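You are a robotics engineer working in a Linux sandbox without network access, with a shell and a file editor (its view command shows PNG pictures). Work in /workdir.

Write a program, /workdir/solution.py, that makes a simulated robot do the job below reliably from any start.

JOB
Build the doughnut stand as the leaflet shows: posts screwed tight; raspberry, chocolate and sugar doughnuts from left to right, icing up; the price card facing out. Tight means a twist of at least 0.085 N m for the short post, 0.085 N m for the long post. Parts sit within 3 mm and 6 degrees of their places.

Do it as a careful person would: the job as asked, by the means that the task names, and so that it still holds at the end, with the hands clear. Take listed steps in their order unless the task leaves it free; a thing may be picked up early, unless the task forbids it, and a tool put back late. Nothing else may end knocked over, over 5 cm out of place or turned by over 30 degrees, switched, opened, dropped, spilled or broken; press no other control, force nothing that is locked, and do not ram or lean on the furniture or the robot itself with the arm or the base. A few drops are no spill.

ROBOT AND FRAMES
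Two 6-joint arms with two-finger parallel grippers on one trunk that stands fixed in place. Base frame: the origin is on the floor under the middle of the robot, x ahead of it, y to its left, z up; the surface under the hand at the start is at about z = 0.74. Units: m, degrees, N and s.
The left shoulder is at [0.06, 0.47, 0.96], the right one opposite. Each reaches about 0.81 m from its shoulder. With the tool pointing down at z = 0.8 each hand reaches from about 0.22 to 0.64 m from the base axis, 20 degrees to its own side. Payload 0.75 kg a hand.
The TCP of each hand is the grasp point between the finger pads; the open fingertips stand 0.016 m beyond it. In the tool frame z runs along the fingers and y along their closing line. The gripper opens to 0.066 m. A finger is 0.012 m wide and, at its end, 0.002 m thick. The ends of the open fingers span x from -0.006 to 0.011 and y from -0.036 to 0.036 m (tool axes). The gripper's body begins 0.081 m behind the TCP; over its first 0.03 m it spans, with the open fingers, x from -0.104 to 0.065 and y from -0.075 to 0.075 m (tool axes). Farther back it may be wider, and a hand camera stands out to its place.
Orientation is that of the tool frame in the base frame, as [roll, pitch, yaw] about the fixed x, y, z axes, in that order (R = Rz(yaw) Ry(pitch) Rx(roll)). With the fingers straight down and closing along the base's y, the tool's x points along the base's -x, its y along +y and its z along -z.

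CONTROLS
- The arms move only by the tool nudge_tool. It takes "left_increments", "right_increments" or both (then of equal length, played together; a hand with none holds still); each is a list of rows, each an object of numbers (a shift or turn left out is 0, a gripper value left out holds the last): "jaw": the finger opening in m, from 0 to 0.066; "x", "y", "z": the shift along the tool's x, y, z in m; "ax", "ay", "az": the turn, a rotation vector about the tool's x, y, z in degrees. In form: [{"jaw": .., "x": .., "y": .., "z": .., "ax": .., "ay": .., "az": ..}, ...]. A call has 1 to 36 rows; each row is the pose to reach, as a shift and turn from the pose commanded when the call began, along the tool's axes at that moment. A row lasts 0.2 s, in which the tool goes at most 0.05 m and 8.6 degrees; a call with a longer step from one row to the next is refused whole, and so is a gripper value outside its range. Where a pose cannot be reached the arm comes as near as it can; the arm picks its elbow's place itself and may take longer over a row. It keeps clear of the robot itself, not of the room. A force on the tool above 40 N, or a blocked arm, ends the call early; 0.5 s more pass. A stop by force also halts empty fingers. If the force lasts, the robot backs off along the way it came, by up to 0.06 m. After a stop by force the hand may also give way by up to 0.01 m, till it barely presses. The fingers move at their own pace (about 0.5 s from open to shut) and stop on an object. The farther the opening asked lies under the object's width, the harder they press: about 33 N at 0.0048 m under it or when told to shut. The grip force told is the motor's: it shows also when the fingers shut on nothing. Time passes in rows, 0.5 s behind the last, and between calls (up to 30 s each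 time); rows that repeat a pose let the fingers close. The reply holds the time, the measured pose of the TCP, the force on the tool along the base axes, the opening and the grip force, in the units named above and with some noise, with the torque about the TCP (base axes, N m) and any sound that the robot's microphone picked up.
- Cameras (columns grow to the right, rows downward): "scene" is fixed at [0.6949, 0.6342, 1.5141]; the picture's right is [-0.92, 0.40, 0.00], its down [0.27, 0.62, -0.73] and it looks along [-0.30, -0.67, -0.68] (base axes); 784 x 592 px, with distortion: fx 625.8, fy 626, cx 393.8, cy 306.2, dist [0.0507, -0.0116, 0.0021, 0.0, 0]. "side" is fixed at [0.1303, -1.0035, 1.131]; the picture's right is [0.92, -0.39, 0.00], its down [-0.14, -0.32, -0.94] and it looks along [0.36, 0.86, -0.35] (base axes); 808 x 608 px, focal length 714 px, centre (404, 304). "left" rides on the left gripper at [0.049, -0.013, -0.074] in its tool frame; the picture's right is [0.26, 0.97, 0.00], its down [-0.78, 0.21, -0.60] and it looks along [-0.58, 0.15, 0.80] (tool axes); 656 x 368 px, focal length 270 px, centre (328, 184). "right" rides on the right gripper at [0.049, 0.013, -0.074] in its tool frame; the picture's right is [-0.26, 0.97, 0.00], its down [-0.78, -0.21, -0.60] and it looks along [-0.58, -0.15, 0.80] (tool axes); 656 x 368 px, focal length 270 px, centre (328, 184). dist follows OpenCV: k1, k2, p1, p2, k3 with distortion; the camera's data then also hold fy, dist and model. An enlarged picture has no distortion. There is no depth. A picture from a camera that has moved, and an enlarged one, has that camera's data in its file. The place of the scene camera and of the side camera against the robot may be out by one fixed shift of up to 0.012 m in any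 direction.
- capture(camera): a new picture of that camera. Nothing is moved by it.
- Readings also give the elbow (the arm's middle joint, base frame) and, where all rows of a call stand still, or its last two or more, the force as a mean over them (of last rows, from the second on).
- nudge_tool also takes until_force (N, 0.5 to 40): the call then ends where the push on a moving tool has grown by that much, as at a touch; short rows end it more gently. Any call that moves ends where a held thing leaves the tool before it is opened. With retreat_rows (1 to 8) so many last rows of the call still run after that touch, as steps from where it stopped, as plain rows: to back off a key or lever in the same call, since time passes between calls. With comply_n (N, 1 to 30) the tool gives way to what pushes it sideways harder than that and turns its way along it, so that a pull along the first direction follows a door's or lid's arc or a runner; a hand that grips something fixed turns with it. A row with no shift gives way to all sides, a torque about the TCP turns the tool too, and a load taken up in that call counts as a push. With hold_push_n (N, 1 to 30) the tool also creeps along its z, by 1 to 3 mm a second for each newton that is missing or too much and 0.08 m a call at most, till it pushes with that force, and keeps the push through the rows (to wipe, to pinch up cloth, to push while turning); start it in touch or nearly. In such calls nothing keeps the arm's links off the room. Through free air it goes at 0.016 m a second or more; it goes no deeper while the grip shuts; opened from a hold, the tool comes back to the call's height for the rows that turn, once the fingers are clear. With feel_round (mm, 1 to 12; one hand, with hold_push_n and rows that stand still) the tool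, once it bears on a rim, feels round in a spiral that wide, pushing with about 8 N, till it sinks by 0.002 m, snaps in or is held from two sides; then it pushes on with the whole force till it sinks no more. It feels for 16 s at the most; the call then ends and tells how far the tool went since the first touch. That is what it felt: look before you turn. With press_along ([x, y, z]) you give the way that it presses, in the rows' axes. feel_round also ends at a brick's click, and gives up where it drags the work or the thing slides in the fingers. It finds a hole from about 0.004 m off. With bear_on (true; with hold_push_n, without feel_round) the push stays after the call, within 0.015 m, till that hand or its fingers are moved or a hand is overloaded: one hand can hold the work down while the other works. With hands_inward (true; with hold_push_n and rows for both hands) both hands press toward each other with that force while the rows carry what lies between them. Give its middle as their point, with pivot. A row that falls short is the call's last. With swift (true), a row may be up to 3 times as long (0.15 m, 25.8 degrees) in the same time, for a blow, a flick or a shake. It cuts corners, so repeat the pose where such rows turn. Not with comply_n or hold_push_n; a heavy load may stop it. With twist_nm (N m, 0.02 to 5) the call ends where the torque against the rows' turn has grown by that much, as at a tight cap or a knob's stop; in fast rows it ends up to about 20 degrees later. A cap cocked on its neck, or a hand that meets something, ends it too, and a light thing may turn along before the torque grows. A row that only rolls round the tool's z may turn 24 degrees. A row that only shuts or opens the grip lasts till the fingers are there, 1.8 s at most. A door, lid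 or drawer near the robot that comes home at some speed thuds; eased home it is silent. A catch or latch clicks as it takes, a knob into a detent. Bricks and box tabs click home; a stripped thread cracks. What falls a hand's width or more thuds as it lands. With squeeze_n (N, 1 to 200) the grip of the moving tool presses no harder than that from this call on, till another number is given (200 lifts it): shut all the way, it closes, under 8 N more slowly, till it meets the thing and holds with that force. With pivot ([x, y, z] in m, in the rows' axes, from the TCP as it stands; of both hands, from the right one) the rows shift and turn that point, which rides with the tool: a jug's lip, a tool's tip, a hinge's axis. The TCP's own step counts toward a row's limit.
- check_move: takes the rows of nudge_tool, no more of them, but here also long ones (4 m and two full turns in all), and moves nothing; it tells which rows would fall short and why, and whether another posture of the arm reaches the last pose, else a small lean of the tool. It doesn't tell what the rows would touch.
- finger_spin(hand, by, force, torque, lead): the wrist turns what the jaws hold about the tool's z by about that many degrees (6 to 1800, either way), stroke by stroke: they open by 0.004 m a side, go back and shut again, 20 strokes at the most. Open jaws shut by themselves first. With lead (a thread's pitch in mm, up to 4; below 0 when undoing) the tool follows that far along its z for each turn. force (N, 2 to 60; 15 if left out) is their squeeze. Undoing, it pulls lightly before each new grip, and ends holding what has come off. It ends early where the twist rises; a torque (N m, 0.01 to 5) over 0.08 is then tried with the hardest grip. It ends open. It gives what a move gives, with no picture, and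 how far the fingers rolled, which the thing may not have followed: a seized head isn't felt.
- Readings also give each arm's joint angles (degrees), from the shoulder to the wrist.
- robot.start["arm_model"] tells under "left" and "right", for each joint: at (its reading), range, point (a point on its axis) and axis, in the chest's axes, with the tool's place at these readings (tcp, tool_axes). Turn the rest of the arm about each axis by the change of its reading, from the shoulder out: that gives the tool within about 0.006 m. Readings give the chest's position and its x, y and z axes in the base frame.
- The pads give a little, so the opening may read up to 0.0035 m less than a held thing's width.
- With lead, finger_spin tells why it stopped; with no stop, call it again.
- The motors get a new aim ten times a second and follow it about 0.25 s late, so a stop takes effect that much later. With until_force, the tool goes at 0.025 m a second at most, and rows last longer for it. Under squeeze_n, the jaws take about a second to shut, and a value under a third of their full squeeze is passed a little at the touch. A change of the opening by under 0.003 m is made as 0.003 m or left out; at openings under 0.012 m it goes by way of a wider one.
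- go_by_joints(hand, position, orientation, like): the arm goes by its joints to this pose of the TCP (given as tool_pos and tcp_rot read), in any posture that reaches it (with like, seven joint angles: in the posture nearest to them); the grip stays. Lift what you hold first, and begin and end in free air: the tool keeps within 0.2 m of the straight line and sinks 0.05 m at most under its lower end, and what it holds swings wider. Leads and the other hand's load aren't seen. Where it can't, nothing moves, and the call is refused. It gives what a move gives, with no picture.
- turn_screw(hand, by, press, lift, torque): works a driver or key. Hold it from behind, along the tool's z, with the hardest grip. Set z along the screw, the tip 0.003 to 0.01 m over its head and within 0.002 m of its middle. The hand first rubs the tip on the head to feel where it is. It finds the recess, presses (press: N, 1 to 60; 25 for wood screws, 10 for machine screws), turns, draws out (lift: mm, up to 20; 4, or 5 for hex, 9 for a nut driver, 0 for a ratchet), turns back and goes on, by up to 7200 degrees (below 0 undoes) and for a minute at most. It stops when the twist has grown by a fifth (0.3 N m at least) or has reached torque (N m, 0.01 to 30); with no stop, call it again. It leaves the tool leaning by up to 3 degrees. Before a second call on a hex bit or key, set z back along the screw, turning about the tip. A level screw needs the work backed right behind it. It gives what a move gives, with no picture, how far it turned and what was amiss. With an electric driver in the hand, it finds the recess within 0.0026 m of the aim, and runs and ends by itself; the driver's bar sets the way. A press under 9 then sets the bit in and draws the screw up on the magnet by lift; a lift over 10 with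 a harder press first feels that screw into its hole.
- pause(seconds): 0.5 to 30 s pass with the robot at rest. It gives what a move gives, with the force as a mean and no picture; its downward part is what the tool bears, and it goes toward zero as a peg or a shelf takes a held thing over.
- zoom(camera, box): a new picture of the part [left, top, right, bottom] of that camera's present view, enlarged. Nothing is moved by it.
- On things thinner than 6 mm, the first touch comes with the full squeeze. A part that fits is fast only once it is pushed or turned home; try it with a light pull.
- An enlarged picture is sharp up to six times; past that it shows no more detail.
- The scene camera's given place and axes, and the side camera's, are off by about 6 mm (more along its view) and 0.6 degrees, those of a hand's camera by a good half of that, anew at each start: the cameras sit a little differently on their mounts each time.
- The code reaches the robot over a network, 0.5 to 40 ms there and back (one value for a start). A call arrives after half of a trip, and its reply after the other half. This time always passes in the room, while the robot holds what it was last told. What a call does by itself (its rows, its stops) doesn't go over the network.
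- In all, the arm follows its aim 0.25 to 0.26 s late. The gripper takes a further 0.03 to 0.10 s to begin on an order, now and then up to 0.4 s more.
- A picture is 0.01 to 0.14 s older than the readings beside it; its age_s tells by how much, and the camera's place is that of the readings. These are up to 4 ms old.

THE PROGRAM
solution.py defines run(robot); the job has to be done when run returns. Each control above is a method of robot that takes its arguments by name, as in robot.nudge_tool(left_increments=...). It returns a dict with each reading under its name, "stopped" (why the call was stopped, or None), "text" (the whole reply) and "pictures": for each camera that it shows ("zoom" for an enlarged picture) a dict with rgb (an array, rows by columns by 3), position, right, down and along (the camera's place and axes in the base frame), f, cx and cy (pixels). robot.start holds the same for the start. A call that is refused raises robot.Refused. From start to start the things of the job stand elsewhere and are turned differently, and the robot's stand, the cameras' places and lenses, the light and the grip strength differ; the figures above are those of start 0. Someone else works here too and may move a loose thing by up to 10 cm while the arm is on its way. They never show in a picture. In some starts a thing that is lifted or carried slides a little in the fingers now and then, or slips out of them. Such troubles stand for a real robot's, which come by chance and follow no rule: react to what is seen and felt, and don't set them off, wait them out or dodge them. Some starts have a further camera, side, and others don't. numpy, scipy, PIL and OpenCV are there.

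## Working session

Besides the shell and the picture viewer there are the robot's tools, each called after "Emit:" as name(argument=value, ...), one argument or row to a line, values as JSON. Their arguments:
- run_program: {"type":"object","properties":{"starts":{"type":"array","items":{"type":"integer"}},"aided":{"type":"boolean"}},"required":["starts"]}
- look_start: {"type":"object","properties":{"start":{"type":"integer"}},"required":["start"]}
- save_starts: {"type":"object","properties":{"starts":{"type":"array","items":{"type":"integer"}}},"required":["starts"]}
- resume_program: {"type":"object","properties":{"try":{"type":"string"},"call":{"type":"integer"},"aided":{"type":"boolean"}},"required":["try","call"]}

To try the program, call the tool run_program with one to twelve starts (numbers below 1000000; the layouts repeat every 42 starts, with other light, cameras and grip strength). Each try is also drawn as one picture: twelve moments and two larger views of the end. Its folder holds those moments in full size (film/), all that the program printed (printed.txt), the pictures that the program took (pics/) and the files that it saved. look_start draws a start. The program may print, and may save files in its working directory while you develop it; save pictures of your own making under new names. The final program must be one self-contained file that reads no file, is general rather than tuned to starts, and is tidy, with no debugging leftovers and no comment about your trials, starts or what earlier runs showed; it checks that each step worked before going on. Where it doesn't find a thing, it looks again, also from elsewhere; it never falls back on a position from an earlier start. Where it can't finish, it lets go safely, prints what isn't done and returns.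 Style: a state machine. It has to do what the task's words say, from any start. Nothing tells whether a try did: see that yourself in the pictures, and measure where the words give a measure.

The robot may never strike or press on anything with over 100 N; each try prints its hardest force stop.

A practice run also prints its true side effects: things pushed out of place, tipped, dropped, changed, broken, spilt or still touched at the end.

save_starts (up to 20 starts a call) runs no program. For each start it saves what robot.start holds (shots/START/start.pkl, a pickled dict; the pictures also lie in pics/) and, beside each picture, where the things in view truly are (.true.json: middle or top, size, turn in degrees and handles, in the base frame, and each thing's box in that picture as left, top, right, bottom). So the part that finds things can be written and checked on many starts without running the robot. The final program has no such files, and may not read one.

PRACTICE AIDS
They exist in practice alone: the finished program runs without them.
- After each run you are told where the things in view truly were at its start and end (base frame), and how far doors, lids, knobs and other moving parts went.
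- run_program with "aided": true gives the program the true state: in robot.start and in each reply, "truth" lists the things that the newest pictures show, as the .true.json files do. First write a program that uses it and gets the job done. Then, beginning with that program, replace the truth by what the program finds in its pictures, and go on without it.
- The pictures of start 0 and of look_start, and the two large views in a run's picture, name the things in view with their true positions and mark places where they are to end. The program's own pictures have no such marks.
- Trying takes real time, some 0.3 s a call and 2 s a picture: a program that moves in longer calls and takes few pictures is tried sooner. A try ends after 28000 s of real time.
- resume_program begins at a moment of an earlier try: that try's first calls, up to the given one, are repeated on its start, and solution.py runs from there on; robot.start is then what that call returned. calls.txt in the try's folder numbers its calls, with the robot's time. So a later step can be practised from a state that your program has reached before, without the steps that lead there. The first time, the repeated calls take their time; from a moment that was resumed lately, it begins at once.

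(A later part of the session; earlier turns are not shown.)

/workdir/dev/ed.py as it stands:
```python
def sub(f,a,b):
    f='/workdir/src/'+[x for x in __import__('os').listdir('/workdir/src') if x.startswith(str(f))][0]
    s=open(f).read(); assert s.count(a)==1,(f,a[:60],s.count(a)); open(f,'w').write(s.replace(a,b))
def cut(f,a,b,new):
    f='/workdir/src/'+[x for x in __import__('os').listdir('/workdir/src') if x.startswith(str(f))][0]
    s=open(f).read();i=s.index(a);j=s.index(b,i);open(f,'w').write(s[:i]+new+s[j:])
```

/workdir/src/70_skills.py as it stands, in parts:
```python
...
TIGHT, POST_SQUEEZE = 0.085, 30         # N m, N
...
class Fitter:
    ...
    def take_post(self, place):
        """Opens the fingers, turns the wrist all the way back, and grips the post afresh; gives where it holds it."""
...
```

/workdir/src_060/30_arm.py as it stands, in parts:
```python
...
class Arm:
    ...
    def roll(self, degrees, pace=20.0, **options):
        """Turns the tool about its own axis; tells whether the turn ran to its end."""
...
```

```bash
cd /workdir; cat dev/t151.py; cat dev/judge.py | head -80; cat dev/build.py
```

```text
import pickle,sys,glob,numpy as np,os
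for path in sorted(sum((glob.glob(f'/workdir/runs/{a}*') for a in sys.argv[1:]),[])):
    try:L=pickle.load(open(path+'/log.pkl','rb'))
    except Exception: continue
    out=[];prev=None;tot=0;g=0
    for e in L:
        if e['kind']!='call' or e['name']!='nudge_tool':continue
        r=e['reply'];kw=e['kw'];h='left' if 'left_increments' in kw else 'right';l=kw[h+'_increments'][-1]
        p=[x for x in e['truth'] or [] if 'post' in x['name'] and 'centre' in x and np.linalg.norm(np.array(x['centre'][:2])-r[h+'_tool_pos'][:2])<0.025];b=[x for x in e['truth'] or [] if 'base' in x['name']]
        if not p or not b: prev=None;continue
        y=p[0]['yaw']-b[0]['yaw']
        d=0 if prev is None else (prev-y+180)%360-180;prev=y
        isroll=l['x']==0 and l['y']==0 and l['az']>0 and l['jaw']==0
        if tot or isroll: tot+=d
        if isroll and l['az']!=75:
            out.append('%s%d%s(%d)'%('p' if 'twist_nm' in kw else 's',tot,'X' if r['stopped'] else '',100*r[h+'_torque'][2]));g=r[h+'_grip_force']
    print(path.split('/')[-1],g,' '.join(out))
import pickle,sys,glob,re,numpy as np
for path in sorted(sum((glob.glob(f'/workdir/runs/{a}*') for a in sys.argv[1:]),[])):
    try:L=pickle.load(open(path+'/log.pkl','rb'))
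    except Exception:print(path,'no log');continue
    T=open(path+'/trace.txt').read()
    truths=[e['truth'] for e in L if e['kind']=='call' and e['truth']]
    k=len(truths);calls=[e for e in L if e['kind']=='call']
    last=[e['truth'] for e in calls[-60:] if e['truth']][::-1]
    def find(name,p,tol=0.012):
        for t in last:
            c=[x for x in t if name in x['name'] and np.linalg.norm(np.array(x['centre'])-p)<tol]
            if c:return c[0]
    base=next((x for t in last for x in t if 'base' in x['name']),None);out=[]
    if base:
        a=np.radians(base['yaw']);R=np.array([[np.cos(a),-np.sin(a)],[np.sin(a),np.cos(a)]])
        for x,fl,n in((-.085,'rasp',3),(0,'choc',4),(.085,'sugar',3)):
            p=np.array(base['centre'][:2])+R@(x,.022);d=find('disc',np.r_[p,.772]);po=find('post',np.r_[p,.819 if n==3 else .830])
            refs=[p]+[o['centre'][:2] for o in(d,po) if o];p=np.mean(refs,0)
            rs=[find(fl,np.r_[p,.787+.021*i],0.009) for i in range(n)]
            out.append(fl+' '+' '.join('--' if r is None else '%.1f%s'%(1e3*np.linalg.norm(r['centre'][:2]-p),'(t%d)'%r['tilt'] if r.get('tilt',0)>3 else '') for r in rs)+(' post %.0f'%(po['centre'][2]*1e3) if po else ''))
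        p=np.array(base['centre'][:2])+R@(0,-.048);c=find('card',np.r_[p,.791])
        out.append('card '+('--' if c is None else '%.1f z%.0f yaw %.0f t%s'%(1e3*np.linalg.norm(c['centre'][:2]-p),c['centre'][2]*1e3,(c['yaw']-base['yaw']+180)%360-180,c.get('tilt'))))
    tw=[e for e in L if e['kind']=='note' and e['what']=='end']
    print(path.split('/')[-1],'OK ' if 'stand is built' in T else 'BAD','sb',T.count('PRINT Setback'),'|',' | '.join(out),'| tw',tw and tw[0]['twists'],'t',calls[-1]['reply'].get('t'))
import sys;sys.path.insert(0,'/workdir/dev')
from common import source
s=source()
if len(sys.argv)>1:
    s+=open('/workdir/dev/hook.py').read()+''.join(open(f'/workdir/dev/{a}.py').read() for a in sys.argv[1:])
else: s=s.rstrip()+'\n'
compile(s,'solution.py','exec');open('/workdir/solution.py','w').write(s);print(len(s.splitlines()),'lines')
```

```bash
cd /workdir/dev && ls ../runs | sed 's/_start.*//' | sort | uniq -c | tail -22; python3 judge.py 052 053 054 055 056 057 058 059 2>&1 | cut -c1-220
```

```text
      8 039
      2 040
     12 041
      8 045
      1 046
      1 047
      1 048
      8 049
      1 050
      1 051
      1 052
      1 053
      8 054
      8 055
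      1 056
      8 057
      8 058
      8 059
      5 060
      5 061
      1 062
      1 063
052_start48 BAD sb 0 | rasp -- -- -- post 820 | choc -- -- -- -- | sugar -- -- -- | card -- | tw [] t 1437.5
053_start49 OK  sb 0 | rasp 2.0 0.4 0.9 post 819 | choc 0.4 0.6 1.2 1.1 | sugar 1.0 1.7 0.8 | card 0.5 z791 yaw 0 t0 | tw [0.085, 0.085, 0.085] t 1965.1
/workdir/runs/054_start42 no log
/workdir/runs/054_start44 no log
/workdir/runs/054_start47 no log
/workdir/runs/054_start54 no log
/workdir/runs/054_start55 no log
/workdir/runs/054_start58 no log
/workdir/runs/054_start59 no log
/workdir/runs/054_start72 no log
/workdir/runs/055_start55 no log
/workdir/runs/055_start58 no log
/workdir/runs/055_start85 no log
/workdir/runs/055_start87 no log
/workdir/runs/055_start88 no log
/workdir/runs/055_start91 no log
/workdir/runs/055_start93 no log
/workdir/runs/055_start94 no log
056_start93 OK  sb 0 | rasp 1.3 1.6 0.3 post 819 | choc 1.2 1.2 2.3 1.8 | sugar 0.4 0.6 1.1 | card 0.7 z791 yaw 0 t0 | tw [0.085, 0.085, 0.085] t 1560.2
057_start61 OK  sb 0 | rasp 0.8 0.2 1.1 post 819 | choc 0.5 0.5 1.5 1.1 | sugar 0.8 0.7 1.0 | card 1.2 z791 yaw 0 t0 | tw [0.085, 0.085, 0.085] t 1627.6
057_start62 OK  sb 2 | rasp 1.4 0.7 1.4 post 819 | choc 1.0 1.7 0.5 1.0 | sugar 1.9 1.2 0.6 | card 1.2 z791 yaw 0 t0 | tw [0.085, 0.085, 0.085] t 1664.8
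057_start65 OK  sb 0 | rasp 2.4 0.2 0.2 post 819 | choc 2.0 2.0 1.1 1.1 | sugar 0.9 0.6 1.8 | card 0.5 z791 yaw 0 t0 | tw [0.085, 0.085, 0.085] t 1613.7
057_start66 OK  sb 0 | rasp 1.0 1.5 0.8 post 819 | choc 3.4 0.9 0.8 0.2 | sugar 0.8 1.6 0.8 | card 0.9 z791 yaw 1 t0 | tw [0.085, 0.085, 0.085] t 1543.7
057_start67 OK  sb 0 | rasp 1.7 1.9 1.6 | choc 1.9 1.6 1.2 1.9 | sugar 1.8 1.0 1.0 post 819 | card 0.8 z791 yaw 0 t0 | tw [0.085, 0.085, 0.085] t 1446.2
057_start68 OK  sb 0 | rasp 0.8 1.2 0.2 post 819 | choc 0.5 1.3 1.5 0.9 | sugar 1.7 0.4 1.4 | card 1.0 z791 yaw 0 t0 | tw [0.085, 0.085, 0.085] t 1547.1
057_start69 OK  sb 3 | rasp 1.2 2.1 0.9 post 819 | choc 1.5 2.8 1.1 0.1 | sugar 1.1 1.3 1.1 | card 1.4 z791 yaw 0 t0 | tw [0.085, 0.085, 0.085] t 1953.7
057_start71 BAD sb 11 | rasp 1.5 0.1 1.5 | choc 1.6 0.9 0.5 2.3 | sugar 1.5 0.8 0.9 post 819 | card -- | tw [0.085, 0.085, 0.085] t 3679.5
058_start71 OK  sb 1 | rasp 0.6 0.4 0.6 | choc 0.3 0.3 0.7 1.6 | sugar 1.5 1.0 0.4 post 819 | card 0.9 z791 yaw 0 t0 | tw [0.085, 0.085, 0.085] t 1789.3
058_start73 OK  sb 1 | rasp 0.9 0.1 0.9 post 819 | choc 0.9 1.5 1.6 0.5 | sugar 1.3 1.7 0.3 | card 0.5 z791 yaw 0 t0 | tw [0.085, 0.085, 0.085] t 1886.8
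058_start84 OK  sb 1 | rasp 0.5 1.6 0.7 post 819 | choc 0.7 1.2 1.2 1.2 | sugar 2.7 0.7 0.6 | card 0.3 z791 yaw 0 t0 | tw [0.085, 0.085, 0.085] t 1773.2
058_start86 BAD sb 12 | rasp 0.7 3.5 1.5 post 819 | choc 1.3 1.6 0.6 0.6 | sugar 1.0 3.0 -- | card -- | tw [0.085, 0.085, 0.085] t 1977.6
058_start89 OK  sb 2 | rasp 1.2 1.2 1.0 post 819 | choc 0.2 0.2 1.2 1.8 | sugar 0.2 0.8 0.2 | card 1.1 z791 yaw 0 t0 | tw [0.085, 0.085, 0.085] t 1931.4
058_start92 OK  sb 1 | rasp 0.7 0.9 0.4 post 819 | choc 1.7 0.3 1.3 1.1 | sugar 1.3 3.6 2.7 | card 0.8 z791 yaw 1 t0 | tw [0.085, 0.085, 0.085] t 1872.4
058_start95 OK  sb 2 | rasp 0.1 1.0 1.1 post 819 | choc 0.7 1.1 0.7 1.1 | sugar 1.3 0.1 1.1 | card 0.7 z791 yaw 0 t0 | tw [0.085, 0.085, 0.085] t 1783.7
058_start96 OK  sb 4 | rasp 2.1 1.6 1.1 post 819 | choc 1.6 2.0 3.0 2.2 | sugar 1.8 0.8 2.2 | card 0.8 z791 yaw 0 t0 | tw [0.085, 0.085, 0.085] t 2175.5
059_start100 OK  sb 1 | rasp 0.3 2.1 1.4 post 819 | choc 2.2 0.8 1.8 0.8 | sugar 1.5 0.5 0.7 | card 0.6 z791 yaw 1 t0 | tw [0.085, 0.085, 0.085] t 1889.6
059_start101 OK  sb 0 | rasp 1.3 0.4 0.4 post 819 | choc 1.5 1.5 1.5 0.9 | sugar 0.6 1.9 2.8 | card 0.4 z791 yaw 0 t0 | tw [0.085, 0.085, 0.085] t 1590.3
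059_start86 OK  sb 4 | rasp 0.6 2.2 0.6 post 819 | choc 1.1 1.1 1.1 0.9 | sugar 1.4 0.7 0.7 | card 1.6 z791 yaw 0 t0 | tw [0.085, 0.085, 0.085] t 2281.0
059_start92 OK  sb 1 | rasp 1.5 1.5 1.2 post 819 | choc 2.6 1.2 1.9 0.9 | sugar 2.0 1.2 0.6 | card 0.2 z791 yaw 1 t0 | tw [0.085, 0.085, 0.085] t 2280.8
059_start96 OK  sb 2 | rasp 1.0 1.6 0.9 post 819 | choc 1.2 1.2 1.0 0.3 | sugar 1.3 0.8 0.8 | card 0.2 z791 yaw 0 t0 | tw [0.085, 0.085, 0.085] t 1912.7
059_start97 OK  sb 0 | rasp 2.4 0.5 1.7 | choc 1.5 0.8 1.6 0.8 | sugar 1.3 1.2 1.8 post 819 | card 1.2 z791 yaw 0 t0 | tw [0.085, 0.085, 0.085] t 1634.2
059_start98 OK  sb 1 | rasp 0.6 0.6 0.6 | choc 0.4 1.9 1.3 1.3 | sugar 1.2 0.2 0.8 post 819 | card 1.4 z791 yaw 0 t0 | tw [0.085, 0.085, 0.085] t 1968.2
059_start99 OK  sb 0 | rasp 1.8 0.5 0.6 post 819 | choc 0.4 0.8 2.1 0.8 | sugar 1.3 0.7 0.7 | card 1.4 z791 yaw 1 t0 | tw [0.085, 0.085, 0.085] t 1605.7
```

```bash
cd /workdir && python3 dev/t151.py 052 053 054 055 056 057 058 059 2>&1 | cut -c1-420; grep -n "THREAD_TURNS\|THREAD_PITCH" src/*.py | head
```

```text
052_start48 23.1 p72(6) s59(5) p106(10) s59(3)
053_start49 0 
056_start93 0 
057_start61 25.7 p1444X(-10) s1444(19) s1444(17) s1445(20)
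057_start62 22.5 p1457X(-12) s1457(17) s1457(16) s1457(15)
057_start65 33.2 p1447X(-15) s1447(9) s1447(11) s1447(12)
057_start66 24.2 p1456(12) p1457(10) p1457(10) p1457X(-7) s1457(14) s1457(11) s1457(14)
057_start67 32.4 p1461X(-11) s1461(10) s1461(18) s1461(18)
057_start68 28.0 p1459X(-15) s1459(19) s1460(14) s1460(19)
057_start69 33.3 p1462(21) p1462X(-14) s1462(12) s1462(14) s1463(13)
057_start71 24.9 p1457X(-13) s1457(11) s1458(14) s1458(13)
058_start71 24.5 p1456X(-9) s1456(12) s1456(14) s1456(10)
058_start73 25.2 s0(0) p1454(12) p1454X(-13) s1454(14) s1454(16) s1454(16)
058_start84 33.3 p1459X(-14) s1459(14) s1459(18) s1459(20)
058_start86 25.5 p1459(13) p1459X(-11) s1459(18) s1460(16) s1460(17)
058_start89 28.5 p1457X(-12) s1457(19) s1457(15) s1457(12)
058_start92 32.9 p1463X(-18) s1463(13) s1463(18) s1462(15)
058_start95 33.7 p1461X(-18) s1461(18) s1461(27) s1461(18)
058_start96 20.8 p1460(13) p1460X(-10) s1459(16) s1459(15) s1459(20)
059_start100 28.6 p1546(3) p1594(7) p1643(6) p1692(10) p1741(8) p1759X(-16) s1759(14) s1760(15) s1760(16)
059_start101 32.9 p1462X(-11) s1462(19) s1462(21) s1463(24)
059_start86 24.8 p1444X(-14) s1444(20) s1444(20) s1444(20)
059_start92 32.3 p1462(22) p1462X(-12) s1462(19) s1463(20) s1463(17)
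059_start96 20.7 p1458X(-12) s1459(9) s1459(13) s1459(14)
059_start97 26.0 p1459X(-15) s1460(13) s1460(15) s1460(12)
059_start98 32.9 p1446X(-13) s1446(12) s1447(14) s1447(15)
059_start99 22.2 p1458X(-2) s1458(16) s1459(14) s1459(14)
src/10_head.py:25:THREAD_TURNS, THREAD_PITCH = 4.0, 0.001
src/70_skills.py:442:        while bench.turns[stud] < THREAD_TURNS:
src/70_skills.py:443:            gripped = self.take_post(place - bench.turns[stud] * THREAD_PITCH * UP)
src/70_skills.py:451:                if bench.turns[stud] > THREAD_TURNS or flat_distance(arm.tool[:3, 3], place) > 0.004:
src/70_skills.py:453:        place = place - THREAD_TURNS * THREAD_PITCH * UP
```

```bash
cd /workdir/dev && cat > e.py <<'EOF'
from ed import sub
sub(30,'''        self.opening = reply[self.hand + "_opening"]
''','''        self.opening, self.grip_force = reply[self.hand + "_opening"], reply[self.hand + "_grip_force"]
''')
sub(70,'''PROOF_TWISTS = 10 * (TIGHT,) + 3 * (0.07,) + 3 * (0.055,)   # a weak''','''PROOF_TWISTS = 14 * (TIGHT,) + 3 * (0.07,) + 3 * (0.055,)   # a weak''')
sub(70,'''            if not arm.roll(50, pace=5, twist_nm=twist):
                bench.twists[stud] = twist
                break
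        for _ in range(3):
            self.take_post(place)
            arm.roll(35, pace=2.5)
''','''            if not arm.roll(40, pace=1.2, twist_nm=twist):
                bench.twists[stud] = twist
                break
        for _ in range(5):
            self.take_post(place)
            pace = np.interp(arm.grip_force, (23, POST_SQUEEZE), (0.5, 2.5))    # a weak grip twists harder at a slow pace
            for _ in range(2):
                arm.roll(17, pace)
''')
sub(80,'''RING_TOLERANCES = (0.0016, 0.0016, 0.0018, 0.0021, np.inf)     # for''','''RING_TOLERANCES = (0.0014, 0.0014, 0.0016, 0.0018, 0.0021, np.inf)     # for''')
EOF
python3 e.py && cd .. && diff -r src src_060; grep -n "grip_force" src/*.py dev/hook.py; python3 dev/build.py none
```

```text
diff -r src/30_arm.py src_060/30_arm.py
131c131
<         self.opening, self.grip_force = reply[self.hand + "_opening"], reply[self.hand + "_grip_force"]
---
>         self.opening = reply[self.hand + "_opening"]
diff -r src/70_skills.py src_060/70_skills.py
9c9
< PROOF_TWISTS = 14 * (TIGHT,) + 3 * (0.07,) + 3 * (0.055,)   # a weak grip slips before the wrist feels the whole twist
---
> PROOF_TWISTS = 10 * (TIGHT,) + 3 * (0.07,) + 3 * (0.055,)   # a weak grip slips before the wrist feels the whole twist
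456c456
<             if not arm.roll(40, pace=1.2, twist_nm=twist):
---
>             if not arm.roll(50, pace=5, twist_nm=twist):
459c459
<         for _ in range(5):
---
>         for _ in range(3):
461,463c461
<             pace = np.interp(arm.grip_force, (23, POST_SQUEEZE), (0.5, 2.5))    # a weak grip twists harder at a slow pace
<             for _ in range(2):
<                 arm.roll(17, pace)
---
>             arm.roll(35, pace=2.5)
diff -r src/80_machine.py src_060/80_machine.py
17c17
< RING_TOLERANCES = (0.0014, 0.0014, 0.0016, 0.0018, 0.0021, np.inf)     # for one attempt after the other
---
> RING_TOLERANCES = (0.0016, 0.0016, 0.0018, 0.0021, np.inf)     # for one attempt after the other
src/30_arm.py:131:        self.opening, self.grip_force = reply[self.hand + "_opening"], reply[self.hand + "_grip_force"]
src/70_skills.py:461:            pace = np.interp(arm.grip_force, (23, POST_SQUEEZE), (0.5, 2.5))    # a weak grip twists harder at a slow pace
dev/hook.py:83:          after=lambda r, f, a, t, rot: say("   picked", r, a.opening, a.reply[a.hand + "_grip_force"]))
dev/hook.py:86:wrap_call(Arm, "roll", after=lambda r, a, d, pace=20, **k: d > 0 and d != 75 and say("   roll %.0f" % d, r, k, a.tool[:3, 3] * 1e3, a.reply[a.hand + "_grip_force"]))
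2990 lines
```

Emit:
run_program(
  starts=[32,87,48,96,95,103],
  aided=true,
)

```text
start 32: the program ran to its end; ended at 3869 s after 2289 calls; force stops 0; side effects: none; picture: runs/064_start32/film.png
truly, at the start (base frame, m): marble stand base middle [0.547, -0.064, 0.762], turned -8.0 degrees; price card middle [0.388, 0.287, 0.775], turned -106.0 degrees; slate disc middle [0.638, 0.091, 0.744], turned -111.0 degrees; mini raspberry doughnut middle [0.435, -0.318, 0.756], turned 90.0 degrees; mini raspberry doughnut middle [0.644, -0.315, 0.756], turned 103.0 degrees; mini raspberry doughnut middle [0.473, -0.522, 0.75], turned -47.0 degrees; slate disc middle [0.401, 0.148, 0.744], turned 178.0 degrees; mini chocolate doughnut middle [0.35, -0.318, 0.756], turned -69.0 degrees; mini chocolate doughnut middle [0.564, -0.223, 0.756], turned -37.0 degrees; mini chocolate doughnut middle [0.52, -0.403, 0.756], turned 65.0 degrees; mini chocolate doughnut middle [0.435, -0.233, 0.756], turned 132.0 degrees; slate disc middle [0.508, 0.13, 0.744], turned -120.0 degrees; mini sugar doughnut middle [0.435, -0.403, 0.756], turned -161.0 degrees; mini sugar doughnut middle [0.64, -0.407, 0.756], turned 1.0 degrees; mini sugar doughnut middle [0.52, -0.318, 0.756], turned -27.0 degrees; short post middle [0.542, 0.308, 0.79], turned -109.0 degrees
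truly, at the end (base frame, m): marble stand base middle [0.434, 0.113, 0.762], turned 10.0 degrees; price card middle [0.442, 0.066, 0.791], turned 10.0 degrees; slate disc middle [0.513, 0.149, 0.772], turned -3.0 degrees; mini raspberry doughnut middle [0.346, 0.12, 0.808], turned 120.0 degrees; mini raspberry doughnut middle [0.346, 0.121, 0.829], turned 152.0 degrees; mini raspberry doughnut middle [0.347, 0.121, 0.787], turned -83.0 degrees; slate disc middle [0.347, 0.12, 0.772], turned 167.0 degrees; mini chocolate doughnut middle [0.429, 0.135, 0.808], turned -10.0 degrees; mini chocolate doughnut middle [0.43, 0.135, 0.829], turned 13.0 degrees; mini chocolate doughnut middle [0.431, 0.136, 0.85], turned 66.0 degrees; mini chocolate doughnut middle [0.429, 0.135, 0.787], turned -170.0 degrees; slate disc middle [0.43, 0.135, 0.772], turned 169.0 degrees; mini sugar doughnut middle [0.513, 0.149, 0.808], turned 177.0 degrees; mini sugar doughnut middle [0.514, 0.149, 0.829], turned -9.0 degrees; mini sugar doughnut middle [0.514, 0.149, 0.787], turned -58.0 degrees; short post middle [0.513, 0.15, 0.819], turned 148.0 degrees
361s Setback in PLACE_BASE: the base does not follow the pull
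482s Setback in PLACE_BASE: the base does not follow the pull
630s Setback in PLACE_BASE: the base does not follow the pull
753s Setback in PLACE_BASE: the base does not follow the pull
3869s Not done: the post of the chocolate place was felt to hold only 0.07 N m. Not done: the post of the sugar plac
calls 2289 t 3869.0 views 466 cpu 179 MB 633

start 87: the program ran to its end; ended at 2146 s after 1215 calls; force stops 0; side effects: none; picture: runs/064_start87/film.png
truly, at the start (base frame, m): marble stand base middle [0.462, -0.06, 0.762], turned -5.0 degrees; price card middle [0.321, 0.309, 0.775], turned -97.0 degrees; slate disc middle [0.391, 0.082, 0.744], turned 168.0 degrees; mini raspberry doughnut middle [0.367, -0.352, 0.756], turned 106.0 degrees; mini raspberry doughnut middle [0.572, -0.29, 0.756], turned -23.0 degrees; mini raspberry doughnut middle [0.278, -0.484, 0.756], turned -121.0 degrees; slate disc middle [0.289, 0.122, 0.744], turned 51.0 degrees; mini chocolate doughnut middle [0.286, -0.375, 0.756], turned -53.0 degrees; mini chocolate doughnut middle [0.444, -0.229, 0.756], turned 179.0 degrees; mini chocolate doughnut middle [0.472, -0.411, 0.756], turned 81.0 degrees; mini chocolate doughnut middle [0.344, -0.27, 0.756], turned 148.0 degrees; slate disc middle [0.555, 0.082, 0.744], turned -172.0 degrees; mini sugar doughnut middle [0.391, -0.434, 0.756], turned -145.0 degrees; mini sugar doughnut middle [0.554, -0.387, 0.756], turned -78.0 degrees; mini sugar doughnut middle [0.449, -0.329, 0.756], turned -11.0 degrees; short post middle [0.49, 0.319, 0.79], turned -93.0 degrees
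truly, at the end (base frame, m): marble stand base middle [0.338, 0.062, 0.762], turned -22.0 degrees; price card middle [0.32, 0.018, 0.791], turned -22.0 degrees; slate disc middle [0.347, 0.083, 0.772], turned -45.0 degrees; mini raspberry doughnut middle [0.268, 0.115, 0.787], turned 51.0 degrees; mini raspberry doughnut middle [0.268, 0.115, 0.829], turned 80.0 degrees; mini raspberry doughnut middle [0.268, 0.116, 0.808], turned -101.0 degrees; slate disc middle [0.268, 0.114, 0.772], turned 29.0 degrees; mini chocolate doughnut middle [0.347, 0.081, 0.829], turned -74.0 degrees; mini chocolate doughnut middle [0.346, 0.084, 0.787], turned 9.0 degrees; mini chocolate doughnut middle [0.348, 0.083, 0.85], turned -11.0 degrees; mini chocolate doughnut middle [0.348, 0.083, 0.808], turned 145.0 degrees; slate disc middle [0.426, 0.051, 0.772], turned 75.0 degrees; mini sugar doughnut middle [0.426, 0.052, 0.808], turned 74.0 degrees; mini sugar doughnut middle [0.426, 0.051, 0.829], turned 150.0 degrees; mini sugar doughnut middle [0.426, 0.051, 0.787], turned -123.0 degrees; short post middle [0.268, 0.115, 0.819], turned -156.0 degrees
2146s The doughnut stand is built.
calls 1215 t 2146.4 views 212 cpu 110 MB 520

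start 48: the program ran to its end; ended at 2680 s after 1480 calls; force stops 0; side effects: none; picture: runs/064_start48/film.png
truly, at the start (base frame, m): marble stand base middle [0.506, 0.078, 0.762], turned -98.0 degrees; price card middle [0.395, 0.361, 0.775], turned -96.0 degrees; slate disc middle [0.632, 0.324, 0.744], turned 6.0 degrees; mini raspberry doughnut middle [0.427, -0.264, 0.756], turned 91.0 degrees; mini raspberry doughnut middle [0.597, -0.262, 0.756], turned 158.0 degrees; mini raspberry doughnut middle [0.289, -0.398, 0.753], turned 131.0 degrees; slate disc middle [0.416, 0.515, 0.744], turned 32.0 degrees; mini chocolate doughnut middle [0.342, -0.265, 0.756], turned -68.0 degrees; mini chocolate doughnut middle [0.511, -0.178, 0.756], turned -1.0 degrees; mini chocolate doughnut middle [0.513, -0.348, 0.756], turned 66.0 degrees; mini chocolate doughnut middle [0.426, -0.179, 0.756], turned 133.0 degrees; slate disc middle [0.362, 0.151, 0.744], turned -111.0 degrees; mini sugar doughnut middle [0.413, -0.384, 0.756], turned -28.0 degrees; mini sugar doughnut middle [0.628, -0.397, 0.755], turned 34.0 degrees; mini sugar doughnut middle [0.512, -0.263, 0.756], turned -26.0 degrees; short post middle [0.541, 0.38, 0.79], turned -98.0 degrees
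truly, at the end (base frame, m): marble stand base middle [0.433, 0.161, 0.762], turned -82.0 degrees; price card middle [0.385, 0.154, 0.791], turned -82.0 degrees; slate disc middle [0.466, 0.08, 0.772], turned 34.0 degrees; mini raspberry doughnut middle [0.442, 0.249, 0.787], turned 140.0 degrees; mini raspberry doughnut middle [0.442, 0.249, 0.829], turned -134.0 degrees; mini raspberry doughnut middle [0.443, 0.248, 0.808], turned 149.0 degrees; slate disc middle [0.442, 0.248, 0.772], turned -30.0 degrees; mini chocolate doughnut middle [0.454, 0.164, 0.808], turned -20.0 degrees; mini chocolate doughnut middle [0.455, 0.165, 0.829], turned 47.0 degrees; mini chocolate doughnut middle [0.454, 0.165, 0.85], turned 122.0 degrees; mini chocolate doughnut middle [0.454, 0.164, 0.787], turned 170.0 degrees; slate disc middle [0.454, 0.164, 0.772], turned -131.0 degrees; mini sugar doughnut middle [0.466, 0.08, 0.829], turned 151.0 degrees; mini sugar doughnut middle [0.466, 0.08, 0.787], turned 158.0 degrees; mini sugar doughnut middle [0.466, 0.079, 0.808], turned 143.0 degrees; short post middle [0.442, 0.248, 0.819], turned -137.0 degrees
2680s Not done: the post of the chocolate place was felt to hold only 0.055 N m. Not done: the post of the sugar pla
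calls 1480 t 2679.6 views 203 cpu 95 MB 549

start 96: the program ran to its end; ended at 1522 s after 935 calls; force stops 0; side effects: none; picture: runs/064_start96/film.png
truly, at the start (base frame, m): marble stand base middle [0.474, 0.026, 0.762], turned 93.0 degrees; price card middle [0.361, 0.228, 0.775], turned -99.0 degrees; slate disc middle [0.349, 0.076, 0.744], turned -79.0 degrees; mini raspberry doughnut middle [0.47, -0.322, 0.756], turned 102.0 degrees; mini raspberry doughnut middle [0.649, -0.254, 0.756], turned -104.0 degrees; mini raspberry doughnut middle [0.342, -0.499, 0.75], turned 170.0 degrees; slate disc middle [0.663, -0.086, 0.744], turned -143.0 degrees; mini chocolate doughnut middle [0.387, -0.34, 0.756], turned -57.0 degrees; mini chocolate doughnut middle [0.535, -0.22, 0.756], turned 10.0 degrees; mini chocolate doughnut middle [0.572, -0.386, 0.756], turned 77.0 degrees; mini chocolate doughnut middle [0.452, -0.239, 0.756], turned 144.0 degrees; slate disc middle [0.692, 0.301, 0.744], turned -41.0 degrees; mini sugar doughnut middle [0.489, -0.405, 0.756], turned -149.0 degrees; mini sugar doughnut middle [0.693, -0.412, 0.754], turned -95.0 degrees; mini sugar doughnut middle [0.553, -0.303, 0.756], turned -15.0 degrees; short post middle [0.553, 0.281, 0.79], turned -123.0 degrees
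truly, at the end (base frame, m): marble stand base middle [0.36, 0.032, 0.762], turned 91.0 degrees; price card middle [0.361, 0.228, 0.775], turned -99.0 degrees; slate disc middle [0.34, -0.052, 0.772], turned -68.0 degrees; mini raspberry doughnut middle [0.47, -0.322, 0.756], turned 102.0 degrees; mini raspberry doughnut middle [0.649, -0.254, 0.756], turned -104.0 degrees; mini raspberry doughnut middle [0.342, -0.499, 0.75], turned 170.0 degrees; slate disc middle [0.71, -0.067, 0.744], turned -125.0 degrees; mini chocolate doughnut middle [0.387, -0.34, 0.756], turned -57.0 degrees; mini chocolate doughnut middle [0.535, -0.22, 0.756], turned 10.0 degrees; mini chocolate doughnut middle [0.572, -0.386, 0.756], turned 77.0 degrees; mini chocolate doughnut middle [0.452, -0.239, 0.756], turned 144.0 degrees; slate disc middle [0.339, 0.032, 0.772], turned -69.0 degrees; mini sugar doughnut middle [0.489, -0.405, 0.756], turned -149.0 degrees; mini sugar doughnut middle [0.693, -0.412, 0.754], turned -95.0 degrees; mini sugar doughnut middle [0.553, -0.303, 0.756], turned -15.0 degrees; short post middle [0.553, 0.281, 0.79], turned -123.0 degrees
395s Setback in DISCS: the fingers missed the disc
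502s Setback in DISCS: no disc can be brought to the stand
607s Setback in DISCS: no disc can be brought to the stand
699s Setback in DISCS: no disc can be brought to the stand
1522s Not done: the raspberry place has no tight post. Not done: 3 raspberry doughnuts are not on their post. Not do
calls 935 t 1522.0 views 369 cpu 89 MB 521

start 95: the program ran to its end; ended at 1824 s after 1188 calls; force stops 0; side effects: none; picture: runs/064_start95/film.png
truly, at the start (base frame, m): marble stand base middle [0.51, 0.03, 0.762], turned 18.0 degrees; price card middle [0.32, 0.208, 0.775], turned -121.0 degrees; slate disc middle [0.614, 0.288, 0.744], turned 62.0 degrees; mini raspberry doughnut middle [0.383, -0.304, 0.756], turned 90.0 degrees; mini raspberry doughnut middle [0.56, -0.278, 0.756], turned -10.0 degrees; mini raspberry doughnut middle [0.283, -0.427, 0.756], turned -114.0 degrees; slate disc middle [0.42, 0.282, 0.744], turned -115.0 degrees; mini chocolate doughnut middle [0.298, -0.303, 0.756], turned -69.0 degrees; mini chocolate doughnut middle [0.468, -0.219, 0.756], turned -2.0 degrees; mini chocolate doughnut middle [0.467, -0.389, 0.756], turned 65.0 degrees; mini chocolate doughnut middle [0.383, -0.219, 0.756], turned 132.0 degrees; slate disc middle [0.294, 0.031, 0.744], turned 121.0 degrees; mini sugar doughnut middle [0.382, -0.389, 0.756], turned -161.0 degrees; mini sugar doughnut middle [0.728, -0.239, 0.75], turned 4.0 degrees; mini sugar doughnut middle [0.468, -0.304, 0.756], turned -27.0 degrees; short post middle [0.519, 0.308, 0.79], turned -97.0 degrees
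truly, at the end (base frame, m): marble stand base middle [0.417, 0.091, 0.762], turned 17.0 degrees; price card middle [0.431, 0.045, 0.791], turned 17.0 degrees; slate disc middle [0.493, 0.136, 0.772], turned -11.0 degrees; mini raspberry doughnut middle [0.329, 0.087, 0.829], turned 97.0 degrees; mini raspberry doughnut middle [0.329, 0.087, 0.787], turned 84.0 degrees; mini raspberry doughnut middle [0.33, 0.088, 0.808], turned -126.0 degrees; slate disc middle [0.329, 0.087, 0.772], turned -148.0 degrees; mini chocolate doughnut middle [0.41, 0.111, 0.808], turned -2.0 degrees; mini chocolate doughnut middle [0.412, 0.112, 0.829], turned 14.0 degrees; mini chocolate doughnut middle [0.411, 0.112, 0.85], turned 124.0 degrees; mini chocolate doughnut middle [0.41, 0.112, 0.787], turned -164.0 degrees; slate disc middle [0.41, 0.112, 0.772], turned 98.0 degrees; mini sugar doughnut middle [0.492, 0.135, 0.808], turned -173.0 degrees; mini sugar doughnut middle [0.492, 0.137, 0.829], turned 111.0 degrees; mini sugar doughnut middle [0.492, 0.136, 0.787], turned -41.0 degrees; short post middle [0.329, 0.087, 0.819], turned -162.0 degrees
1012s Setback in DOUGHNUTS: the raspberry is not where it was
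1824s The doughnut stand is built.
calls 1188 t 1824.3 views 217 cpu 115 MB 542

start 103: the program ran to its end; ended at 2170 s after 1385 calls; force stops 0; side effects: none; picture: runs/064_start103/film.png
truly, at the start (base frame, m): marble stand base middle [0.503, -0.072, 0.762], turned 40.0 degrees; price card middle [0.305, 0.234, 0.775], turned -96.0 degrees; slate disc middle [0.309, 0.093, 0.744], turned 10.0 degrees; mini raspberry doughnut middle [0.397, -0.372, 0.756], turned 96.0 degrees; mini raspberry doughnut middle [0.614, -0.332, 0.755], turned -109.0 degrees; mini raspberry doughnut middle [0.281, -0.503, 0.755], turned 174.0 degrees; slate disc middle [0.274, 0.003, 0.744], turned 57.0 degrees; mini chocolate doughnut middle [0.312, -0.381, 0.756], turned -63.0 degrees; mini chocolate doughnut middle [0.472, -0.279, 0.756], turned 4.0 degrees; mini chocolate doughnut middle [0.49, -0.448, 0.756], turned 71.0 degrees; mini chocolate doughnut middle [0.388, -0.288, 0.756], turned 138.0 degrees; slate disc middle [0.446, 0.241, 0.744], turned 62.0 degrees; mini sugar doughnut middle [0.406, -0.457, 0.756], turned -155.0 degrees; mini sugar doughnut middle [0.607, -0.44, 0.756], turned -23.0 degrees; mini sugar doughnut middle [0.485, -0.351, 0.756], turned 179.0 degrees; short post middle [0.618, 0.22, 0.79], turned -98.0 degrees
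truly, at the end (base frame, m): marble stand base middle [0.433, 0.115, 0.762], turned 82.0 degrees; price card middle [0.48, 0.108, 0.791], turned 82.0 degrees; slate disc middle [0.411, 0.119, 0.772], turned 32.0 degrees; mini raspberry doughnut middle [0.399, 0.033, 0.787], turned 119.0 degrees; mini raspberry doughnut middle [0.399, 0.034, 0.808], turned -67.0 degrees; mini raspberry doughnut middle [0.399, 0.033, 0.829], turned 20.0 degrees; slate disc middle [0.422, 0.203, 0.772], turned 27.0 degrees; mini chocolate doughnut middle [0.411, 0.119, 0.85], turned 56.0 degrees; mini chocolate doughnut middle [0.41, 0.12, 0.808], turned 68.0 degrees; mini chocolate doughnut middle [0.41, 0.119, 0.829], turned 159.0 degrees; mini chocolate doughnut middle [0.411, 0.117, 0.787], turned -148.0 degrees; slate disc middle [0.399, 0.035, 0.772], turned 143.0 degrees; mini sugar doughnut middle [0.422, 0.201, 0.808], turned -107.0 degrees; mini sugar doughnut middle [0.423, 0.203, 0.829], turned 30.0 degrees; mini sugar doughnut middle [0.422, 0.202, 0.787], turned -128.0 degrees; short post middle [0.399, 0.034, 0.819], turned -94.0 degrees
337s Setback in DISCS: the disc is not where it was
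2170s The doughnut stand is built.
calls 1385 t 2170.4 views 259 cpu 125 MB 531
```

```bash
cd /workdir && python3 dev/t151.py 064 | cut -c1-900; cd dev; python3 judge.py 064 | cut -c1-220; for s in 32 48; do tail -n 8 ../runs/064_start$s/printed.txt | cut -c1-400; done
```

```text
064_start103 33.3 p1446X(-17) s1446(10) s1447(18) s1447(15) s1447(20) s1447(16) s1447(16) s1447(9) s1447(14) s1447(15) s1448(15)
064_start32 23.2 p1457(12) p1457(7) p1457(12) p1458(10) p1458(12) p1458(11) p1458(8) p1459(10) p1459(7) p1459(6) p1459(9) p1460(10) p1460(12) p1460(7) p1460X(-8) s1460(12) s1461(18) s1461(10) s1461(12) s1461(10) s1461(14) s1461(7) s1461(14) s1461(8) s1461(13)
064_start48 23.5 p1458(14) p1458(15) p1459(13) p1459X(-4) s1459(12) s1459(15) s1460(11) s1460(13) s1460(15) s1460(12) s1460(11) s1461(15) s1461(7) s1461(8)
064_start87 20.6 p1457X(-16) s1457(16) s1457(13) s1458(17) s1458(14) s1458(17) s1458(15) s1459(18) s1459(15) s1459(18) s1459(10)
064_start95 33.1 p1461X(-12) s1461(18) s1461(13) s1461(10) s1462(13) s1462(12) s1462(12) s1462(16) s1462(15) s1462(14) s1462(15)
064_start96 0 
064_start103 OK  sb 1 | rasp 1.3 0.3 1.3 post 819 | choc 1.5 1.8 1.2 0.5 | sugar 0.8 1.7 0.6 | card 0.6 z791 yaw 0 t0 | tw [0.085, 0.085, 0.085] t 2170.4
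064_start32 BAD sb 9 | rasp 1.1 0.7 1.3 | choc 1.1 1.1 0.2 1.5 | sugar 0.8 0.6 0.8 post 819 | card 0.4 z791 yaw 0 t0 | tw [0.085, 0.07, 0.07] t 3869.0
064_start48 BAD sb 0 | rasp 1.0 0.7 1.0 post 819 | choc 0.4 0.4 1.1 1.0 | sugar 0.3 1.0 0.3 | card 0.6 z791 yaw 0 t0 | tw [0.085, 0.055, 0.07] t 2679.6
064_start87 OK  sb 0 | rasp 0.6 1.6 0.6 post 819 | choc 1.4 1.4 1.7 1.4 | sugar 0.5 1.3 0.5 | card 0.5 z791 yaw 0 t0 | tw [0.085, 0.085, 0.085] t 2146.4
064_start95 OK  sb 1 | rasp 0.1 1.3 0.1 post 819 | choc 0.3 1.1 1.7 0.7 | sugar 0.6 1.5 0.7 | card 0.1 z791 yaw 0 t0 | tw [0.085, 0.085, 0.085] t 1824.3
064_start96 BAD sb 13 | rasp -- -- -- | choc -- -- -- -- | sugar -- -- -- | card -- | tw [0.0, 0.0, 0.0] t 1522.0
361s Setback in PLACE_BASE: the base does not follow the pull
482s Setback in PLACE_BASE: the base does not follow the pull
630s Setback in PLACE_BASE: the base does not follow the pull
753s Setback in PLACE_BASE: the base does not follow the pull
3869s Not done: the post of the chocolate place was felt to hold only 0.07 N m. Not done: the post of the sugar plac
calls 2289 t 3869.0 views 466 cpu 179 MB 633
2680s Not done: the post of the chocolate place was felt to hold only 0.055 N m. Not done: the post of the sugar pla
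calls 1480 t 2679.6 views 203 cpu 95 MB 549
```

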